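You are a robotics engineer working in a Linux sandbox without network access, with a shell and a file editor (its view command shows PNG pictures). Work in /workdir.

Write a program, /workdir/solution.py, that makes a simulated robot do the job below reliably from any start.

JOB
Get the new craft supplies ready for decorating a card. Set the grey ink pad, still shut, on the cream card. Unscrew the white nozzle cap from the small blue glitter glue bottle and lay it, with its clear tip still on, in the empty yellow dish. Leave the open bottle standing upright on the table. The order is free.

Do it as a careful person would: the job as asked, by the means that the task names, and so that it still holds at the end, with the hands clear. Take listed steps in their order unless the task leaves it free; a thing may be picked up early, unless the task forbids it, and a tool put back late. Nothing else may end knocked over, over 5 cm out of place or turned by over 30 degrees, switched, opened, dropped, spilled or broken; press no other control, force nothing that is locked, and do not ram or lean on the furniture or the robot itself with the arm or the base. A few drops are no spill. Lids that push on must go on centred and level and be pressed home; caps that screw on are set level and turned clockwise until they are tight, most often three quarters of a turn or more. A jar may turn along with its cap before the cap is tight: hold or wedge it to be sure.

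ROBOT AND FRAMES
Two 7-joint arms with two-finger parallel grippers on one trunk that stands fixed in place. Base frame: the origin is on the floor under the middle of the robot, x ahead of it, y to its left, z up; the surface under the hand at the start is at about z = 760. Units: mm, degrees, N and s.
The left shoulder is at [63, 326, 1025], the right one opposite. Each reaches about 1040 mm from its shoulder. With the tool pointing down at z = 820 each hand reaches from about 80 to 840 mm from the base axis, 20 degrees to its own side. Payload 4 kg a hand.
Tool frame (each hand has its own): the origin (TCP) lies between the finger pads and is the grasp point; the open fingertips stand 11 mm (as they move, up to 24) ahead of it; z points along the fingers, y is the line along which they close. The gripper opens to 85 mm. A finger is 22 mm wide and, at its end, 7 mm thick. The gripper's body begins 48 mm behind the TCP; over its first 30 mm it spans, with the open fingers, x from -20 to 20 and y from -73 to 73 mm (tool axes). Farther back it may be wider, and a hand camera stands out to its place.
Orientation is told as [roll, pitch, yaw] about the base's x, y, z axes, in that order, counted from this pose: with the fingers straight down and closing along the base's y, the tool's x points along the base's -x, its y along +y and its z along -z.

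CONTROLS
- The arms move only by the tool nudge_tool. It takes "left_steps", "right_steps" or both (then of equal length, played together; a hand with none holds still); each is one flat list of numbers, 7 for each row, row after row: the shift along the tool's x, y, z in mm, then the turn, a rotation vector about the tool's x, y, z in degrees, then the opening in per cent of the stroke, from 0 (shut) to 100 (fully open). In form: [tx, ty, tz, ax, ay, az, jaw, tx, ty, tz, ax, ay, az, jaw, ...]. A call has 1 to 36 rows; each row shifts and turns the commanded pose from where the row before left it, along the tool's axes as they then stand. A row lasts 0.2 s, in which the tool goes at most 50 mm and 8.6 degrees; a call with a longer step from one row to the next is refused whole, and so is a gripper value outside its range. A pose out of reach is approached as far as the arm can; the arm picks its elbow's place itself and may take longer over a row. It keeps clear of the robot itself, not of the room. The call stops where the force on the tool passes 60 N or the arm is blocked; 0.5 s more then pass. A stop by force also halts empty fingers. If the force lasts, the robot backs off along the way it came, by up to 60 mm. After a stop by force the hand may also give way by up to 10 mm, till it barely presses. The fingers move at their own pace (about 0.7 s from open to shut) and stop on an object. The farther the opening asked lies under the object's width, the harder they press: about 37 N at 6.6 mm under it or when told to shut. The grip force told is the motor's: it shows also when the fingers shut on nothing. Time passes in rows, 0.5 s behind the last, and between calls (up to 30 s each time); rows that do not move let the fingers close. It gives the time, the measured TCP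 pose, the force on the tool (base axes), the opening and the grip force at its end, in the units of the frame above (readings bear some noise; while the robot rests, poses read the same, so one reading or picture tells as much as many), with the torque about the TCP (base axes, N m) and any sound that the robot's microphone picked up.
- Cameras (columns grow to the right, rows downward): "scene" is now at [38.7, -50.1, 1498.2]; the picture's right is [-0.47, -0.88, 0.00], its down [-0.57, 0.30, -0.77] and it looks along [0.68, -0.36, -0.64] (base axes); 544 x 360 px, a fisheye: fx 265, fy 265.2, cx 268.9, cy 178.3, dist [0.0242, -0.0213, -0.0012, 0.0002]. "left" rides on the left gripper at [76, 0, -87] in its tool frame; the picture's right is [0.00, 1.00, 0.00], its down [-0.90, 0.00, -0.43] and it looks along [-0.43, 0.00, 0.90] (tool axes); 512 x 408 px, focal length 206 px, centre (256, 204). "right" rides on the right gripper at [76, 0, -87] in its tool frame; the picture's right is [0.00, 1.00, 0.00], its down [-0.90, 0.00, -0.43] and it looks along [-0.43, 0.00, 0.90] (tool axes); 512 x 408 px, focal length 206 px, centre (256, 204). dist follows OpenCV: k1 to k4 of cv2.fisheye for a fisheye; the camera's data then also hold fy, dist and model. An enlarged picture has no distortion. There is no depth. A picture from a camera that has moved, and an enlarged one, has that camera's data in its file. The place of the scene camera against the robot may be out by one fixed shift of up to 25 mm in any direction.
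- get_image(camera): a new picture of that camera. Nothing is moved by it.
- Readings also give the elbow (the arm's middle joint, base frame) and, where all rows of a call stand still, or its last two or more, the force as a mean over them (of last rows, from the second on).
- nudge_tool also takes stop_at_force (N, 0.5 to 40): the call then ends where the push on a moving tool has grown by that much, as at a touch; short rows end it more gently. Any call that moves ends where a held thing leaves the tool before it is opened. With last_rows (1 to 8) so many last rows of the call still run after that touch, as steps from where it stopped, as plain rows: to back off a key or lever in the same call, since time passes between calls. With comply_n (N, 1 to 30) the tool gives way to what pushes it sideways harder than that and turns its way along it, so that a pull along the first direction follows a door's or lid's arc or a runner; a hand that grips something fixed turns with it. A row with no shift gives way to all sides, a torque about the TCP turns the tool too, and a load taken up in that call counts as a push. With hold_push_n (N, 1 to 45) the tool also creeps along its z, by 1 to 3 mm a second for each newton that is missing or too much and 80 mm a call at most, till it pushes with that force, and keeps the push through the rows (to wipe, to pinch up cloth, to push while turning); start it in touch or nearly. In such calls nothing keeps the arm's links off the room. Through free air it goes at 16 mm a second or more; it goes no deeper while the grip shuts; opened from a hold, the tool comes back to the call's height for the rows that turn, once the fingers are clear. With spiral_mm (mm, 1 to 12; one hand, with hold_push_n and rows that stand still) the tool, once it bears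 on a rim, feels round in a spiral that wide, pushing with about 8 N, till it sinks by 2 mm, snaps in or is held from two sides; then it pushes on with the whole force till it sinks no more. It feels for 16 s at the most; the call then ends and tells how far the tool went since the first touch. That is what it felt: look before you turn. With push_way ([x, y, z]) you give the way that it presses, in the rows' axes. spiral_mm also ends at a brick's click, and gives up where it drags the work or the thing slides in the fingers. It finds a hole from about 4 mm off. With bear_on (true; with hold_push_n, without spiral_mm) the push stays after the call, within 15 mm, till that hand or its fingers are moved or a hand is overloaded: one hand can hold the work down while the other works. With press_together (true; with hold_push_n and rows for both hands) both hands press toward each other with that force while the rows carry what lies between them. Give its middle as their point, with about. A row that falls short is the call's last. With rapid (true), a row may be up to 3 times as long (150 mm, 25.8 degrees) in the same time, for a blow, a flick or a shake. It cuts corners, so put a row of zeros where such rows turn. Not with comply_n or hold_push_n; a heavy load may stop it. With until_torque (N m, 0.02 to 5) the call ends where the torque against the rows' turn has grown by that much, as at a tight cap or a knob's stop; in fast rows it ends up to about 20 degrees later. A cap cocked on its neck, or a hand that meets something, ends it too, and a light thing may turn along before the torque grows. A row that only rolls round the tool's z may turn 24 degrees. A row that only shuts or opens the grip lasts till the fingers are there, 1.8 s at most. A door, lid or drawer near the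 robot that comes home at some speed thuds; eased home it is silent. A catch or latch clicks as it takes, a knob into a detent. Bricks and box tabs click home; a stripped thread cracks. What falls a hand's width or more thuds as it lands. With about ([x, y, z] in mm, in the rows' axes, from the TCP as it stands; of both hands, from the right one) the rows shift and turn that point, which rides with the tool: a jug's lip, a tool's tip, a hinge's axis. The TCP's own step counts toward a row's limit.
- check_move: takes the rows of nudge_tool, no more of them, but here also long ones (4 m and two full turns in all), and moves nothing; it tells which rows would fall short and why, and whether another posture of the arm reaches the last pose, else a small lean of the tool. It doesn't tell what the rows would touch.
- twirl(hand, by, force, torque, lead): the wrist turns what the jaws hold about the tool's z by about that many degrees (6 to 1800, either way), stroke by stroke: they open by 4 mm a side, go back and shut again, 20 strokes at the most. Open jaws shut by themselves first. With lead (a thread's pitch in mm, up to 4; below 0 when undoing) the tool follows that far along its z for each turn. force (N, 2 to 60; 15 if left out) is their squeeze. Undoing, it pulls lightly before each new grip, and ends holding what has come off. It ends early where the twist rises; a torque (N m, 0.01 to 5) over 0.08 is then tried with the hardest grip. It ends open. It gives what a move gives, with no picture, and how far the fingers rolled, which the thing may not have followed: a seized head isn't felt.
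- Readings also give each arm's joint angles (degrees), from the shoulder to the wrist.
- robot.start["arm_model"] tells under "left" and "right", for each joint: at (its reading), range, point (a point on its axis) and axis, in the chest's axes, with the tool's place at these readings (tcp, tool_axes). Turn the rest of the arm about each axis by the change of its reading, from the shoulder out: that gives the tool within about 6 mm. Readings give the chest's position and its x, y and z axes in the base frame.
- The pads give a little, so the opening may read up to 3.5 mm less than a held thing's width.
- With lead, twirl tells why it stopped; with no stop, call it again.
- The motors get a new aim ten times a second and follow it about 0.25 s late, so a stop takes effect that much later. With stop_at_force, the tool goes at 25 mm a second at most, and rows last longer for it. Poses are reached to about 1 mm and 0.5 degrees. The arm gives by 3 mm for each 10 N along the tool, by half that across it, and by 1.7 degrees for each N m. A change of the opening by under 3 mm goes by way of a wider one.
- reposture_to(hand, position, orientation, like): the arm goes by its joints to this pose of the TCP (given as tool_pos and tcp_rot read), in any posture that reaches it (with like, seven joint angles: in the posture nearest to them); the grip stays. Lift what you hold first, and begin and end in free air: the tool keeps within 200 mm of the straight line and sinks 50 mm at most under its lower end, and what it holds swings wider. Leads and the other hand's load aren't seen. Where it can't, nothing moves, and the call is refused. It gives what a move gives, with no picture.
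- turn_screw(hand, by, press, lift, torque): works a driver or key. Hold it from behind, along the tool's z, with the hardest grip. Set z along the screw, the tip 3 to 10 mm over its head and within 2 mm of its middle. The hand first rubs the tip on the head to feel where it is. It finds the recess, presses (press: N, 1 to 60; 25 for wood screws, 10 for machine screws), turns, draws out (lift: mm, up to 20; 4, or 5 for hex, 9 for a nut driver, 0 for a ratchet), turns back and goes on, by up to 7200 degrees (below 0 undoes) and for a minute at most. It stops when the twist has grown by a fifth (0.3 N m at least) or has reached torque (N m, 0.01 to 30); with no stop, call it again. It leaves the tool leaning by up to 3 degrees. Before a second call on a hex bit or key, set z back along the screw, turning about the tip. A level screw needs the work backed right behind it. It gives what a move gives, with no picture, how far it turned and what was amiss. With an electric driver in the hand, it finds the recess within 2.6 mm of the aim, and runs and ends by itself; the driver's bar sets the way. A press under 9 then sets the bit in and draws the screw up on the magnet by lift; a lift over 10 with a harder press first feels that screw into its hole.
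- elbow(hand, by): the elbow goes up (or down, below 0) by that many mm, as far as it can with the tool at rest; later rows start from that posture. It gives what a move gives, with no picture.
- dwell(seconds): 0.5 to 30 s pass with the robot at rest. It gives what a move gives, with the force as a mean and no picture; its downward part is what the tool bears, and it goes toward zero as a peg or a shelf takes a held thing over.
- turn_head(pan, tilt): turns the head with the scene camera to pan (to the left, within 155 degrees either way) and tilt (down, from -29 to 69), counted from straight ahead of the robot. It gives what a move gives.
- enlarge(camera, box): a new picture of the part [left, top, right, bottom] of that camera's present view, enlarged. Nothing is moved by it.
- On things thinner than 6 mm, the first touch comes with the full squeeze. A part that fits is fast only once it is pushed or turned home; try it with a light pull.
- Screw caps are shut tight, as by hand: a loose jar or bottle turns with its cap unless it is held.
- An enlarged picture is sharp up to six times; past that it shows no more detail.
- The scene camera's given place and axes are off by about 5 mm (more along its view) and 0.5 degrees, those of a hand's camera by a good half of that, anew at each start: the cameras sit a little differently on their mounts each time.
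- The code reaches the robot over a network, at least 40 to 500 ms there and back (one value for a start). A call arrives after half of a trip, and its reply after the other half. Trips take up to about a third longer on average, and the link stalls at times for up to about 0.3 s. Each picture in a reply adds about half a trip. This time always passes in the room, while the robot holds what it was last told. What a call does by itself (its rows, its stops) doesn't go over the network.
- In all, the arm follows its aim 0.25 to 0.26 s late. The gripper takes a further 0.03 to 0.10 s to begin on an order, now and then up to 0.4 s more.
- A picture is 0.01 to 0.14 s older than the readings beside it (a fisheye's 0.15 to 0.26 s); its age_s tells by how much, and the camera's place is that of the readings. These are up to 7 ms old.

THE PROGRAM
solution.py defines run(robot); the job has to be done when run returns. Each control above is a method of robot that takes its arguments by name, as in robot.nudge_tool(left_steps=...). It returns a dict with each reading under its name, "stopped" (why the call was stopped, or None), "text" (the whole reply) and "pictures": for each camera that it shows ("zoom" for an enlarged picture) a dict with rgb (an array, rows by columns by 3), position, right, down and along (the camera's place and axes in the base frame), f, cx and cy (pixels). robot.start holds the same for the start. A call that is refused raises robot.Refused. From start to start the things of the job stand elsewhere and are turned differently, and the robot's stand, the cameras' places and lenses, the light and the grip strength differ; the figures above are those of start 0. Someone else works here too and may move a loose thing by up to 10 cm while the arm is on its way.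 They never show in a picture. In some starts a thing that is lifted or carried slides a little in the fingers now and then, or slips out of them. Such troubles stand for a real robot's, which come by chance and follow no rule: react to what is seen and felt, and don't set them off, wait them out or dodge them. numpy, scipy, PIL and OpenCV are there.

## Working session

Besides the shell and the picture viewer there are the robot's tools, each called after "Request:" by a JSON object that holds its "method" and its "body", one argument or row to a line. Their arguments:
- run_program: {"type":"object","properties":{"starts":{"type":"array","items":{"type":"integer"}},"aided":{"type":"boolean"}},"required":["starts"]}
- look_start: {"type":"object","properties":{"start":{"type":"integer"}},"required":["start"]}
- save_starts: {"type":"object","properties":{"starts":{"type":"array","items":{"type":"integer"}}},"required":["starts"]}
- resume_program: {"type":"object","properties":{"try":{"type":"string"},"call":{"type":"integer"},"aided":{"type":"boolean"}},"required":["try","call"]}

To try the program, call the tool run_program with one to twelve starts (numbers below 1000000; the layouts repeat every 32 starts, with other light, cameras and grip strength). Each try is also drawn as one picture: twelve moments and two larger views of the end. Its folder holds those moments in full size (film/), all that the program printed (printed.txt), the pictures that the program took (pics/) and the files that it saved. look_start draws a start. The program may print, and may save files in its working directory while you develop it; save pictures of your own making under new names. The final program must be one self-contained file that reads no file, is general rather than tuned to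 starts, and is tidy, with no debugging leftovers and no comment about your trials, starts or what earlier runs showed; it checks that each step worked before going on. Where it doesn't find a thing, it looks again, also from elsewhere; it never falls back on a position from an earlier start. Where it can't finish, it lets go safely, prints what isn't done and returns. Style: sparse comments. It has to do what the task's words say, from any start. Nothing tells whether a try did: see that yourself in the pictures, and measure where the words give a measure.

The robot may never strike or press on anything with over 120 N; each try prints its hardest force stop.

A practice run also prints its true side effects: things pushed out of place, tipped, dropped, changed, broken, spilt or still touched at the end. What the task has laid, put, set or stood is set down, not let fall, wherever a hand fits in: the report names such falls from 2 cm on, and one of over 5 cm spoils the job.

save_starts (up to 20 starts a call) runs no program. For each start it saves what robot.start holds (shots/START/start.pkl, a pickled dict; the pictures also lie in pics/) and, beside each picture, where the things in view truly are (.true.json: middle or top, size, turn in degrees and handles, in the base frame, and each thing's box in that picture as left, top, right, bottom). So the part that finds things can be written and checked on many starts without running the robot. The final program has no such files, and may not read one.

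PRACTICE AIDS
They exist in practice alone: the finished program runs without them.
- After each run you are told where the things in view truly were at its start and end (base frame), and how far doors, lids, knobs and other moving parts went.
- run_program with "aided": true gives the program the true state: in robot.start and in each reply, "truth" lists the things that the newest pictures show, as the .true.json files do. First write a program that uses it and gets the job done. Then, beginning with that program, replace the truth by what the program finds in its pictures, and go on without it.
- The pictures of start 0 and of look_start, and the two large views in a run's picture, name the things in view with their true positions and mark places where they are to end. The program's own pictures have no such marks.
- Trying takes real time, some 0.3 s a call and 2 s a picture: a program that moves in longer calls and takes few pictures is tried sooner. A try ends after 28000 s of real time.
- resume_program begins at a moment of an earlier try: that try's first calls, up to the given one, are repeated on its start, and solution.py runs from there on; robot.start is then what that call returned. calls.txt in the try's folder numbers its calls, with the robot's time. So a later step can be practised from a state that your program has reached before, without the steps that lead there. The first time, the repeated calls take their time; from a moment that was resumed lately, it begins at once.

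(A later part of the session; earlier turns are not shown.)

View /workdir/tmp/m0.png

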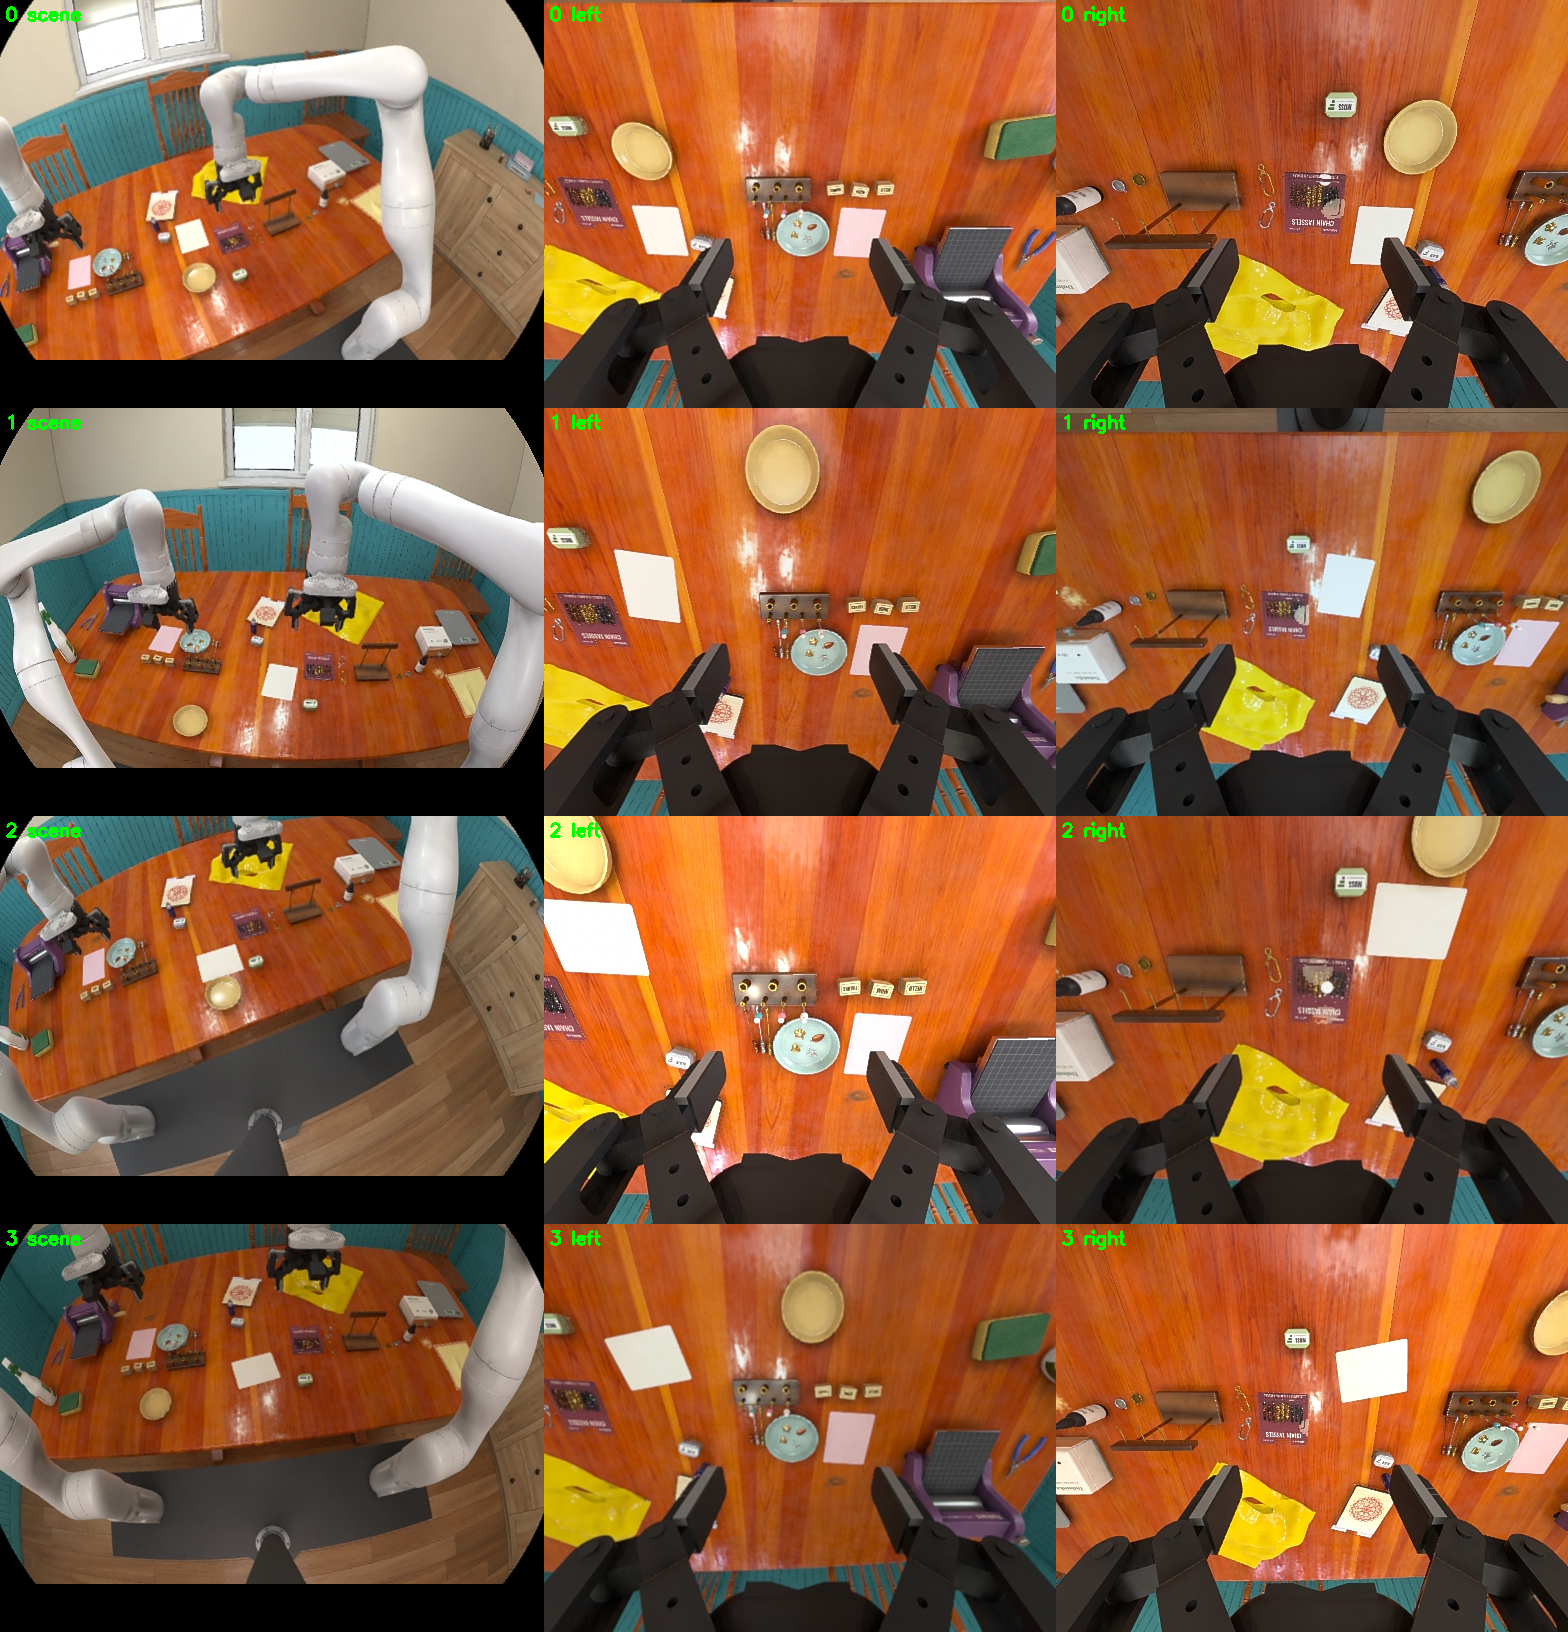

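View /workdir/tmp/m2.png

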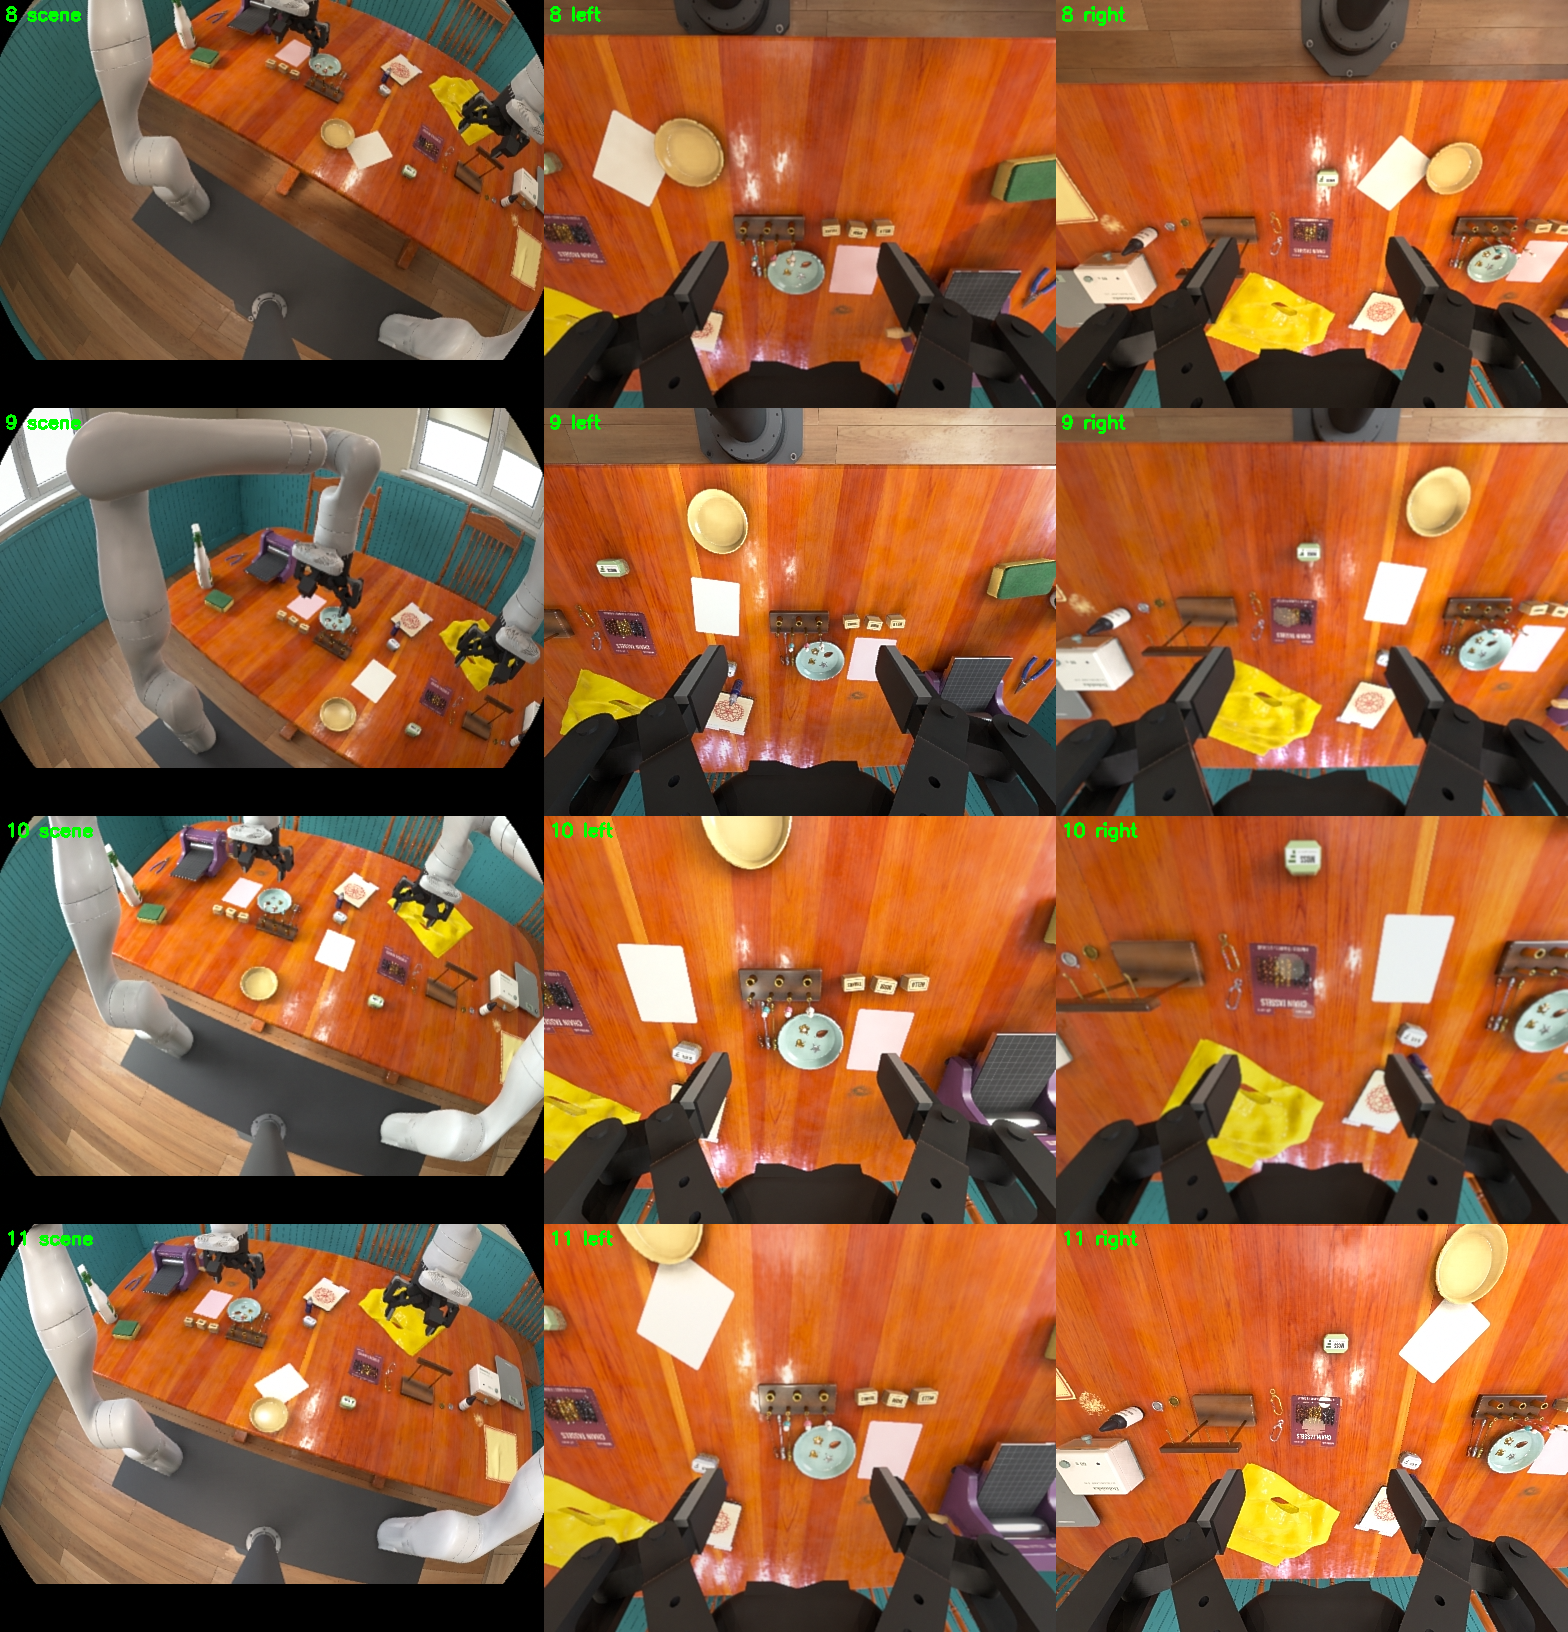

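Request:
{"method": "save_starts", "body": {
  "starts": [16,17,18,19,20,21,22,23,24,25,26,27,28,29,30,31]
}}

```text
shots/16: start.pkl, pics/000_scene.true.json, pics/000_right.true.json, pics/000_left.true.json
shots/17: start.pkl, pics/000_scene.true.json, pics/000_right.true.json, pics/000_left.true.json
shots/18: start.pkl, pics/000_scene.true.json, pics/000_right.true.json, pics/000_left.true.json
shots/19: start.pkl, pics/000_scene.true.json, pics/000_right.true.json, pics/000_left.true.json
shots/20: start.pkl, pics/000_scene.true.json, pics/000_right.true.json, pics/000_left.true.json
shots/21: start.pkl, pics/000_scene.true.json, pics/000_right.true.json, pics/000_left.true.json
shots/22: start.pkl, pics/000_scene.true.json, pics/000_right.true.json, pics/000_left.true.json
shots/23: start.pkl, pics/000_scene.true.json, pics/000_right.true.json, pics/000_left.true.json
shots/24: start.pkl, pics/000_scene.true.json, pics/000_right.true.json, pics/000_left.true.json
shots/25: start.pkl, pics/000_scene.true.json, pics/000_right.true.json, pics/000_left.true.json
shots/26: start.pkl, pics/000_scene.true.json, pics/000_right.true.json, pics/000_left.true.json
shots/27: start.pkl, pics/000_scene.true.json, pics/000_right.true.json, pics/000_left.true.json
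shots/28: start.pkl, pics/000_scene.true.json, pics/000_right.true.json, pics/000_left.true.json
shots/29: start.pkl, pics/000_scene.true.json, pics/000_right.true.json, pics/000_left.true.json
shots/30: start.pkl, pics/000_scene.true.json, pics/000_right.true.json, pics/000_left.true.json
shots/31: start.pkl, pics/000_scene.true.json, pics/000_right.true.json, pics/000_left.true.json
```

```bash
cd /workdir; cat > tmp/tab.py <<'E'
import pickle,json,numpy as np
for s in range(32):
    d=pickle.load(open(f'shots/{s}/start.pkl','rb'))
    T={}
    for c in ['scene','left','right']:
        for t in json.load(open(f'shots/{s}/pics/000_{c}.true.json'))['things']:
            T.setdefault(t['name'],set()).add((tuple(int(v) for v in t.get('centre',t.get('top'))),t.get('yaw')))
    print(s,'pad',T.get('ink pad'),'card',T.get('card blank'),'bot',T.get('glitter glue bottle'),'dish',list(T.get('sorting dish'))[0][0], [k for k in T if 'glue' in k or 'nozz' in k or 'cap' in k or 'tip' in k][1:])
E
python3 tmp/tab.py
```

```text
0 pad {((680, 33, 769), -108.0)} card {((659, -60, 760), -93.0)} bot {((739, 52, 787), -32.0)} dish (476, -32, 764) []
1 pad {((430, -100, 769), -90.0), ((680, 83, 769), -108.0)} card {((521, -6, 760), -99.0)} bot {((739, 102, 787), -32.0)} dish (342, 248, 764) []
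2 pad {((630, 33, 769), -108.0)} card {((430, -47, 760), 177.0)} bot {((689, 52, 787), -32.0)} dish (322, -27, 764) []
3 pad {((380, -150, 769), -90.0), ((630, 33, 769), -108.0)} card {((441, -9, 760), 11.0)} bot {((689, 52, 787), -32.0)} dish (357, 301, 764) []
4 pad {((680, -17, 769), -108.0)} card {((426, -17, 760), 35.0)} bot {((739, 2, 787), -32.0)} dish (399, 190, 764) []
5 pad {((680, 33, 769), -108.0)} card {((572, -62, 760), -82.0)} bot {((739, 52, 787), -32.0)} dish (391, -46, 764) []
6 pad {((680, -17, 769), -108.0), ((430, -200, 769), -90.0)} card {((550, -102, 760), -110.0)} bot {((739, 2, 787), -32.0)} dish (412, -2, 764) []
7 pad {((630, -17, 769), -108.0)} card {((360, -112, 760), 53.0)} bot {((689, 2, 787), -32.0)} dish (314, -55, 765) []
8 pad {((480, -150, 769), -90.0)} card {((482, -9, 760), -126.0)} bot {((789, 52, 787), -32.0)} dish (464, 97, 764) []
9 pad {((680, 33, 769), -108.0), ((430, -150, 769), -90.0)} card {((523, 31, 760), 82.0)} bot {((739, 52, 787), -32.0)} dish (350, 70, 764) []
10 pad {((630, 33, 769), -108.0)} card {((508, 12, 760), -92.0)} bot {((689, 52, 787), -32.0)} dish (299, 181, 764) []
11 pad {((630, 83, 769), -108.0)} card {((374, 98, 760), -125.0)} bot {((689, 102, 787), -32.0)} dish (269, 101, 764) []
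12 pad {((630, 83, 769), -108.0)} card {((482, 24, 760), 162.0)} bot {((689, 102, 787), -32.0)} dish (306, 78, 764) []
13 pad {((730, 83, 769), -108.0)} card {((569, 36, 760), -27.0)} bot {((789, 102, 787), -32.0)} dish (426, 58, 764) []
14 pad {((630, -17, 769), -108.0)} card {((509, -94, 760), 12.0)} bot {((689, 2, 787), -32.0)} dish (334, 179, 764) []
15 pad {((630, 83, 769), -108.0)} card {((500, -1, 760), -171.0)} bot {((689, 102, 787), -32.0)} dish (402, 201, 764) []
16 pad {((680, -17, 769), -108.0)} card {((434, -42, 760), -9.0)} bot {((739, 2, 787), -32.0)} dish (372, 209, 764) []
17 pad {((680, -17, 769), -108.0)} card {((504, -6, 760), -90.0)} bot {((739, 2, 787), -32.0)} dish (444, 213, 770) []
18 pad {((630, 83, 769), -108.0)} card {((513, 12, 760), 29.0)} bot {((689, 102, 787), -32.0)} dish (262, -26, 764) []
19 pad {((680, 33, 769), -108.0)} card {((501, -32, 760), 134.0)} bot {((739, 52, 787), -32.0)} dish (406, 256, 770) []
20 pad {((680, 33, 769), -108.0)} card {((521, 29, 760), -113.0)} bot {((739, 52, 787), -32.0)} dish (320, 76, 764) []
21 pad {((630, -17, 769), -108.0)} card {((361, -69, 760), -72.0)} bot {((689, 2, 787), -32.0)} dish (297, 61, 764) []
22 pad {((680, -17, 769), -108.0), ((430, -200, 769), -90.0)} card {((481, -68, 760), -178.0)} bot {((739, 2, 787), -32.0)} dish (349, -109, 764) []
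23 pad {((680, 83, 769), -108.0)} card {((532, 7, 760), 2.0)} bot {((739, 102, 787), -32.0)} dish (382, 41, 764) []
24 pad {((630, 33, 769), -108.0)} card {((424, -34, 760), -6.0)} bot {((689, 52, 787), -32.0)} dish (265, 47, 764) []
25 pad {((630, 33, 769), -108.0)} card {((615, 390, 760), -94.0), ((348, 4, 760), -63.0)} bot {((689, 52, 787), -32.0)} dish (391, 217, 764) []
26 pad {((680, 33, 769), -108.0), ((430, -150, 769), -90.0)} card {((441, 57, 760), 118.0)} bot {((739, 52, 787), -32.0)} dish (392, 166, 770) []
27 pad {((630, 33, 769), -108.0)} card {((392, -32, 760), 40.0)} bot {((689, 52, 787), -32.0)} dish (400, 171, 764) []
28 pad {((680, 83, 769), -108.0)} card {((451, 33, 760), 145.0)} bot {((739, 102, 787), -32.0)} dish (401, 248, 764) []
29 pad {((680, -17, 769), -108.0), ((430, -200, 769), -90.0)} card {((566, -68, 760), 14.0)} bot {((739, 2, 787), -32.0)} dish (387, -76, 764) []
30 pad {((380, -150, 769), -90.0), ((630, 33, 769), -108.0)} card {((410, -26, 760), -41.0)} bot {((689, 52, 787), -32.0)} dish (340, 246, 764) []
31 pad {((730, 33, 769), -108.0), ((480, -150, 769), -90.0)} card {((469, -17, 760), -179.0)} bot {((789, 52, 787), -32.0)} dish (377, 182, 770) []
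```

```bash
cd /workdir; cat > lib0.py <<'E'
import numpy as np, cv2, pickle, math
from scipy.spatial.transform import Rotation as Rot
R0=np.diag([-1.,1.,-1.])
def rpy2R(r): return Rot.from_euler('xyz',r,degrees=True).as_matrix()@R0
def R2rpy(R): return Rot.from_matrix(R@R0.T).as_euler('xyz',degrees=True)
def toolR(az,tilt,roll=0):
    # fingers lean by tilt from straight down toward azimuth az; roll 0: camera underneath / behind, 180: camera on top
    return Rot.from_euler('z',az,degrees=True).as_matrix()@Rot.from_euler('y',-tilt,degrees=True).as_matrix()@R0@Rot.from_euler('z',roll,degrees=True).as_matrix()
class Bot:
    def __init__(s,robot):
        s.r=robot; s.last=robot.start; s.jaw={'left':100,'right':100}; s.n=0
    def pose(s,h): return np.array(s.last[h+'_tool_pos'],float),rpy2R(s.last[h+'_tcp_rot'])
    def call(s,name,**k):
        o=getattr(s.r,name)(**k)
        if 'left_tool_pos' in o: s.last=o
        return o
    def rows(s,h,p,R,jaw=None,step=40,turn=7):
        p0,Ra=s.pose(h); R=Ra if R is None else R
        rv=Rot.from_matrix(Ra.T@R).as_rotvec()
        n=max(1,int(np.ceil(max(np.linalg.norm(p-p0)/step,np.degrees(np.linalg.norm(rv))/turn))))
        out=[];Rc=Ra
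        if jaw is not None: s.jaw[h]=jaw
        for i in range(n):
            out.append(list(Rc.T@(p-p0)/n)+list(np.degrees(rv)/n)+[s.jaw[h]])
            Rc=Rc@Rot.from_rotvec(rv/n).as_matrix()
        return out
    def move(s,h,p,R=None,jaw=None,step=40,turn=7,**k):
        p=np.array(p,float)
        rows=s.rows(h,p,R,jaw,step,turn)
        for i in range(0,len(rows),36):
            o=s.call('nudge_tool',**{h+'_steps':[float(v) for r in rows[i:i+36] for v in r]},**k)
            if o['stopped']: break
        print('move',h,np.round(p,1),'->',s.last[h+'_tool_pos'],s.last[h+'_tcp_rot'],'F',s.last[h+'_ft_force'],'w',s.last[h+'_width'],'q',s.last[h+'_joint angles'],o['stopped'],list(o['pictures']))
        return o
    def grip(s,h,jaw):
        s.jaw[h]=jaw
        o=s.call('nudge_tool',**{h+'_steps':[0,0,0,0,0,0,jaw]})
        print('grip',h,jaw,s.last[h+'_width'],s.last[h+'_grasp_force'],s.last[h+'_ft_force'])
        return o
def project(pic,P):
    d=np.asarray(P,float)-pic['position']
    x,y,z=d@pic['right'],d@pic['down'],d@pic['along']
    return np.stack([pic['cx']+pic['f']*x/z,pic['cy']+pic['f']*y/z],-1)
def zoom(b,cam,P,half):
    pic=b.r.get_image(camera=cam)['pictures'][cam]
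    u,v=project(pic,P)
    return b.r.enlarge(camera=cam,box=[int(u-half),int(v-half),int(u+half),int(v+half)])
E
cat lib0.py > solution.py; cat >> solution.py <<'E'
def run(robot):
    b=Bot(robot)
    B=np.array([739,52,787.]); P=np.array([680,33,769.])
    o=b.move('right',[600,0,900],toolR(0,0))
    print(o['text'])
    z=zoom(b,'right',B,45); print(z['text']); print({k:v for k,v in z['pictures']['zoom'].items() if k!='rgb'})
    o=b.move('right',[660,30,860],toolR(0,0))
    zoom(b,'right',B,60);zoom(b,'right',P,50)
    b.move('right',[500,-200,1000],toolR(0,0))
    b.move('left',[560,150,950],toolR(-30,0))
    try:
        o=b.call('reposture_to',hand='left',position=[600,130,900],orientation=list(R2rpy(toolR(-30,60,180))))
        print(o['text'])
    except robot.Refused as e: print(e)
    R=toolR(-30,65,180)
    o=b.move('left',B-R[:,2]*70+[0,0,10],R)
    zoom(b,'left',B,50)
    o=robot.get_image(camera='scene')
    print(robot.check_move(left_steps=[0,0,400,0,0,0,100])['text'])
    o=b.call('turn_head',pan=0,tilt=45);print(o['text'],o['pictures'].keys())
    robot.enlarge(camera='scene',box=[200,120,340,240])
E
```

```text
(no output)
```

Request:
{"method": "run_program", "body": {
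  "starts": [0],
  "aided": true
}}

```text
start 0: the program ran to its end; ended at 24 s after 18 calls; force stops 0; side effects: none; picture: runs/003_start0/film.png
truly, at the start (base frame, mm): ink pad middle [680.0, 33.0, 769.0], turned -108.0 degrees; card blank middle [659.0, -60.0, 760.0], turned -93.0 degrees; glitter glue bottle middle [739.0, 52.0, 787.0], turned -32.0 degrees; sorting dish top [476.0, -32.0, 764.0], turned 132.0 degrees; ink pad lid middle [430.0, -150.0, 777.0], turned -90.0 degrees; tassel pack lid middle [572.0, -187.0, 769.0], turned to -0.0 degrees (shut 0.0, open 168.0); tassel chain middle [555.0, -204.0, 764.0], turned to 0.0 degrees (shut 0.0, open 75.0); tassel chain middle [555.0, -176.0, 764.0], turned to 0.0 degrees (shut 0.0, open 75.0); tassel chain middle [558.0, -195.0, 764.0], turned to 0.0 degrees (shut 0.0, open 75.0); tassel chain middle [556.0, -213.0, 764.0], turned to 0.0 degrees (shut 0.0, open 75.0); tassel chain middle [553.0, -222.0, 764.0], turned to 0.0 degrees (shut 0.0, open 75.0); tassel chain middle [557.0, -156.0, 764.0], turned to 0.0 degrees (shut 0.0, open 75.0); tassel chain middle [573.0, -204.0, 764.0], turned to 0.0 degrees (shut 0.0, open 75.0); tassel chain middle [574.0, -177.0, 764.0], turned to 0.0 degrees (shut 0.0, open 75.0); tassel chain middle [576.0, -186.0, 764.0], turned to 0.0 degrees (shut 0.0, open 75.0); tassel chain middle [577.0, -195.0, 764.0], turned to 0.0 degrees (shut 0.0, open 75.0)
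truly, at the end (base frame, mm): ink pad middle [680.0, 33.0, 769.0], turned -108.0 degrees; card blank middle [659.0, -60.0, 760.0], turned -93.0 degrees; glitter glue bottle middle [739.0, 52.0, 787.0], turned -32.0 degrees; sorting dish top [476.0, -32.0, 764.0], turned 132.0 degrees; tip cap middle [739.0, 52.0, 827.0], turned -32.0 degrees; nozzle cap middle [739.0, 52.0, 819.0], turned -32.0 degrees; ink pad lid middle [680.0, 33.0, 777.0], turned -108.0 degrees; stick pin blank middle [631.0, 165.0, 763.0], turned -81.0 degrees; stick pin blank middle [631.0, 182.0, 763.0], turned -87.0 degrees; stick pin blank middle [635.0, 196.0, 763.0], turned -90.0 degrees; pin clutch middle [590.0, 159.0, 763.0], turned -81.0 degrees; pin clutch middle [589.0, 180.0, 763.0], turned -87.0 degrees; pin clutch middle [593.0, 196.0, 763.0], turned -90.0 degrees; doily stencil middle [837.0, 15.0, 771.0], turned -108.0 degrees; doily pack lid middle [846.0, 12.0, 772.0], turned to -0.0 degrees (shut 0.0, open 168.0); foam backing pad middle [846.0, 13.0, 767.0], turned -108.0 degrees
truly, parts that move: tassel pack lid turns from 0 (shut) to 168 (open) degrees: -0 at the start, -0 to -0 on the way, -0 at the end; tassel chain turns from 0 (shut) to 75 (open) degrees: 0 at the start, 0 to 0 on the way, 0 at the end; tassel chain turns from 0 (shut) to 75 (open) degrees: 0 at the start, 0 to 0 on the way, 0 at the end; tassel chain turns from 0 (shut) to 75 (open) degrees: 0 at the start, 0 to 0 on the way, 0 at the end; tassel chain turns from 0 (shut) to 75 (open) degrees: 0 at the start, 0 to 0 on the way, 0 at the end; tassel chain turns from 0 (shut) to 75 (open) degrees: 0 at the start, 0 to 0 on the way, 0 at the end; tassel chain turns from 0 (shut) to 75 (open) degrees: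 0 at the start, 0 to 0 on the way, 0 at the end; tassel chain turns from 0 (shut) to 75 (open) degrees: 0 at the start, 0 to 0 on the way, 0 at the end
s; it has an f, cx and cy of its own
{'position': array([523.3,  -1. , 986.7]), 'right': array([2.e-04, 1.e+00, 3.e-04]), 'down': array([ 9.028e-01, -3.000e-04,  4.300e-01]), 'along': array([ 4.300e-01,  2.000e-04, -9.028e-01]), 'f': 936.0, 'cx': 74.7, 'cy': -167.7, 'age_s': 0.07}
move right [660.  30. 860.] -> [659.5, 30.0, 858.4] [-0.1, 0.2, 0.0] F [-0.2, 0.6, -0.2] w 85.1 q [23.9, 70.2, -38.8, 26.5, 36.0, 88.8, 139.9] None []
move right [ 500. -200. 1000.] -> [500.1, -199.3, 999.0] [0.0, 0.0, 0.0] F [-0.9, -0.2, 0.3] w 85.1 q [-15.2, 31.5, -51.5, 85.4, 25.0, 75.2, 141.5] None []
move left [560. 150. 950.] -> [559.2, 151.1, 952.2] [-0.1, 0.2, -30.0] F [-0.1, -0.8, -0.2] w 85.2 q [162.7, -60.7, 92.7, 77.9, 60.6, 93.7, 149.1] None []
time: 19.8
left_tool_pos: [600.1, 130.1, 900.1]
left_tcp_rot: [0.0, 59.8, 149.8]
left_ft_force: [0.3, -0.5, 0.1]
left_wrist_torque: [-0.01, -0.01, 0.03]
left_width: 85.2
left_grasp_force: 0.1
left_joint angles: [160.2, -43.7, 141.4, 132.6, 4.1, -43.9, 29.0]
left_elbow: [334.4, 411.3, 1335.0]
right_tool_pos: [499.8, -199.1, 999.3]
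right_tcp_rot: [0.0, 0.0, 0.0]
right_ft_force: [0.5, 0.1, 0.0]
right_wrist_torque: [0.02, 0.01, -0.03]
right_width: 85.1
right_grasp_force: 0.1
right_joint angles: [-15.2, 31.4, -51.5, 85.4, 25.0, 75.2, 141.4]
right_elbow: [264.5, -393.3, 1384.5]
chest position: [-0.0, 0.1, 1024.9]
chest axes: [[1.0, 0.0, 0.0], [0.0, 1.0, 0.0], [0.0, 0.0, 1.0]]
head pan, tilt: [-27.8, 39.7]
move left [684.1  83.7 826.6] -> [684.2, 83.0, 826.2] [0.4, 65.1, 150.5] F [0.7, 0.8, 0.0] w 85.2 q [164.7, -65.0, 139.6, 116.8, 5.0, -50.6, 39.6] None []
left hand would fall short: row 1 (row 1: joint 1 at its end (1 is at the shoulder); short by 134.0 mm and 0.0 degrees; no clear posture reaches the last pose from here)
time: 23.9
left_tool_pos: [684.0, 83.5, 826.5]
left_tcp_rot: [0.4, 65.0, 150.5]
left_ft_force: [-0.3, 1.1, -0.5]
left_wrist_torque: [0.06, 0.01, -0.01]
left_width: 85.2
left_grasp_force: 0.0
left_joint angles: [164.7, -64.9, 139.6, 116.9, 5.0, -50.6, 39.6]
left_elbow: [431.9, 411.5, 1209.3]
right_tool_pos: [500.1, -199.0, 999.5]
right_tcp_rot: [0.0, 0.0, 0.0]
right_ft_force: [0.3, -0.7, -0.9]
right_wrist_torque: [0.01, 0.0, -0.01]
right_width: 85.1
right_grasp_force: 0.1
right_joint angles: [-15.2, 31.4, -51.5, 85.4, 25.0, 75.2, 141.4]
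right_elbow: [265.6, -394.3, 1386.5]
chest position: [-0.0, 0.1, 1024.9]
chest axes: [[1.0, 0.0, 0.0], [0.0, 1.0, 0.0], [0.0, 0.0, 1.0]]
head pan, tilt: [-0.1, 45.0] dict_keys([])
```

```bash
cd /workdir; ls runs/003_start0 runs/003_start0/pics; cat runs/003_start0/calls.txt | cut -c1-150; head -c 1500 runs/003_start0/printed.txt
cat > tmp/mm.py <<'E'
import sys,cv2,numpy as np
out,cols,w=sys.argv[1],int(sys.argv[2]),int(sys.argv[3])
ims=[]
for f in sys.argv[4:]:
    im=cv2.imread(f); h=int(im.shape[0]*w/im.shape[1]); im=cv2.resize(im,(w,h),interpolation=cv2.INTER_AREA if w<im.shape[1] else cv2.INTER_CUBIC)
    cv2.putText(im,'/'.join(f.split('/')[1::2])[-34:],(3,12),0,0.4,(0,255,0),1); ims.append(im)
H=max(i.shape[0] for i in ims)
ims=[cv2.copyMakeBorder(i,0,H-i.shape[0],0,0,0) for i in ims]
while len(ims)%cols: ims.append(np.zeros_like(ims[0]))
cv2.imwrite(out,np.vstack([np.hstack(ims[i:i+cols]) for i in range(0,len(ims),cols)]))
E
python3 tmp/mm.py tmp/a.png 3 512 $(ls runs/003_start0/pics/*.png | grep -v 000_)
```

```text
runs/003_start0:
calls.txt
film
film.png
pics
printed.txt
solution.py

runs/003_start0/pics:
000_left.json
000_left.png
000_right.json
000_right.png
000_scene.json
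000_scene.png
002_right.json
002_right.png
003_zoom.json
003_zoom.png
005_right.json
005_right.png
006_zoom.json
006_zoom.png
008_right.json
008_right.png
009_zoom.json
009_zoom.png
016_left.json
016_left.png
017_zoom.json
017_zoom.png
018_scene.json
018_scene.png
021_zoom.json
021_zoom.png
1 2.6 s nudge_tool
2 2.8 s get_image
3 3.1 s enlarge
4 4.5 s nudge_tool
5 4.8 s get_image
6 5.0 s enlarge
7 5.3 s get_image
8 5.6 s enlarge
9 8.8 s nudge_tool
10 11.3 s nudge_tool
11 19.8 s reposture_to
12 21.3 s nudge_tool
13 21.5 s get_image
14 21.8 s enlarge
15 22.1 s get_image
16 22.4 s check_move
17 23.9 s turn_head
18 24.0 s enlarge
move right [600.   0. 900.] -> [599.9, -0.9, 900.5] [0.0, 0.0, 0.0] F [0.1, 0.0, 0.4] w 85.1 q [16.4, 57.0, -41.6, 52.3, 34.3, 80.6, 131.4] None []
time: 2.6
left_tool_pos: [478.9, 257.3, 1066.5]
left_tcp_rot: [0.0, -0.1, 0.1]
left_ft_force: [-0.3, -0.5, 0.5]
left_wrist_torque: [-0.03, 0.01, 0.0]
left_width: 85.2
left_grasp_force: 0.2
left_joint angles: [140.6, -44.4, 83.6, 85.5, 44.6, 97.6, 127.9]
left_elbow: [292.6, 506.0, 1332.5]
right_tool_pos: [599.9, -0.9, 900.5]
right_tcp_rot: [0.0, 0.0, 0.0]
right_ft_force: [0.1, 0.0, 0.4]
right_wrist_torque: [-0.01, -0.02, -0.04]
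right_width: 85.1
right_grasp_force: 0.0
right_joint angles: [16.4, 57.0, -41.6, 52.3, 34.3, 80.6, 131.4]
right_elbow: [397.3, -240.4, 1258.1]
right joints allow a turn about the tool's z of: [340.0, -50.0]
chest position: [-0.0, 0.1, 1024.9]
chest axes: [[1.0, 0.0, 0.0], [0.0, 1.0, 0.0], [0.0, 0.0, 1.0]]
head pan, tilt: [-27.8, 39.7]
4.53 times; it has an f, cx and cy of its own
{'position': array([523.3,  -1. , 986.7]), 'right': array([2.e-04, 1.e+00, 3.e-04]), 'down': array([ 9.028e-01, -3.000e-04,  4.300e-01]), 'along': array([ 4.300e-01,  2.000e-04, -9.028e-01]), 'f': 936.0, 'cx': 74.7, 'cy': -167.7, 'age_s': 0.07}
move right [660.  30. 860.] -> [659.5, 30.0, 858.4] [-0.1, 0.2, 0.0] F [-0.2, 0.6, -0.2] w 85.1 q [23.9, 70.2, -38.8, 26.5, 36.0, 88.8, 139.9] None []
move right [ 500. -200. 1000.] -> [500.1, -199.3, 999.0] [0.0, 0.0, 0.0] F [-0.9, -0.2, 0.3] w 85.1 q [-15.2, 31.5, -51.5, 85.4, 25.0, 75.2, 1
```

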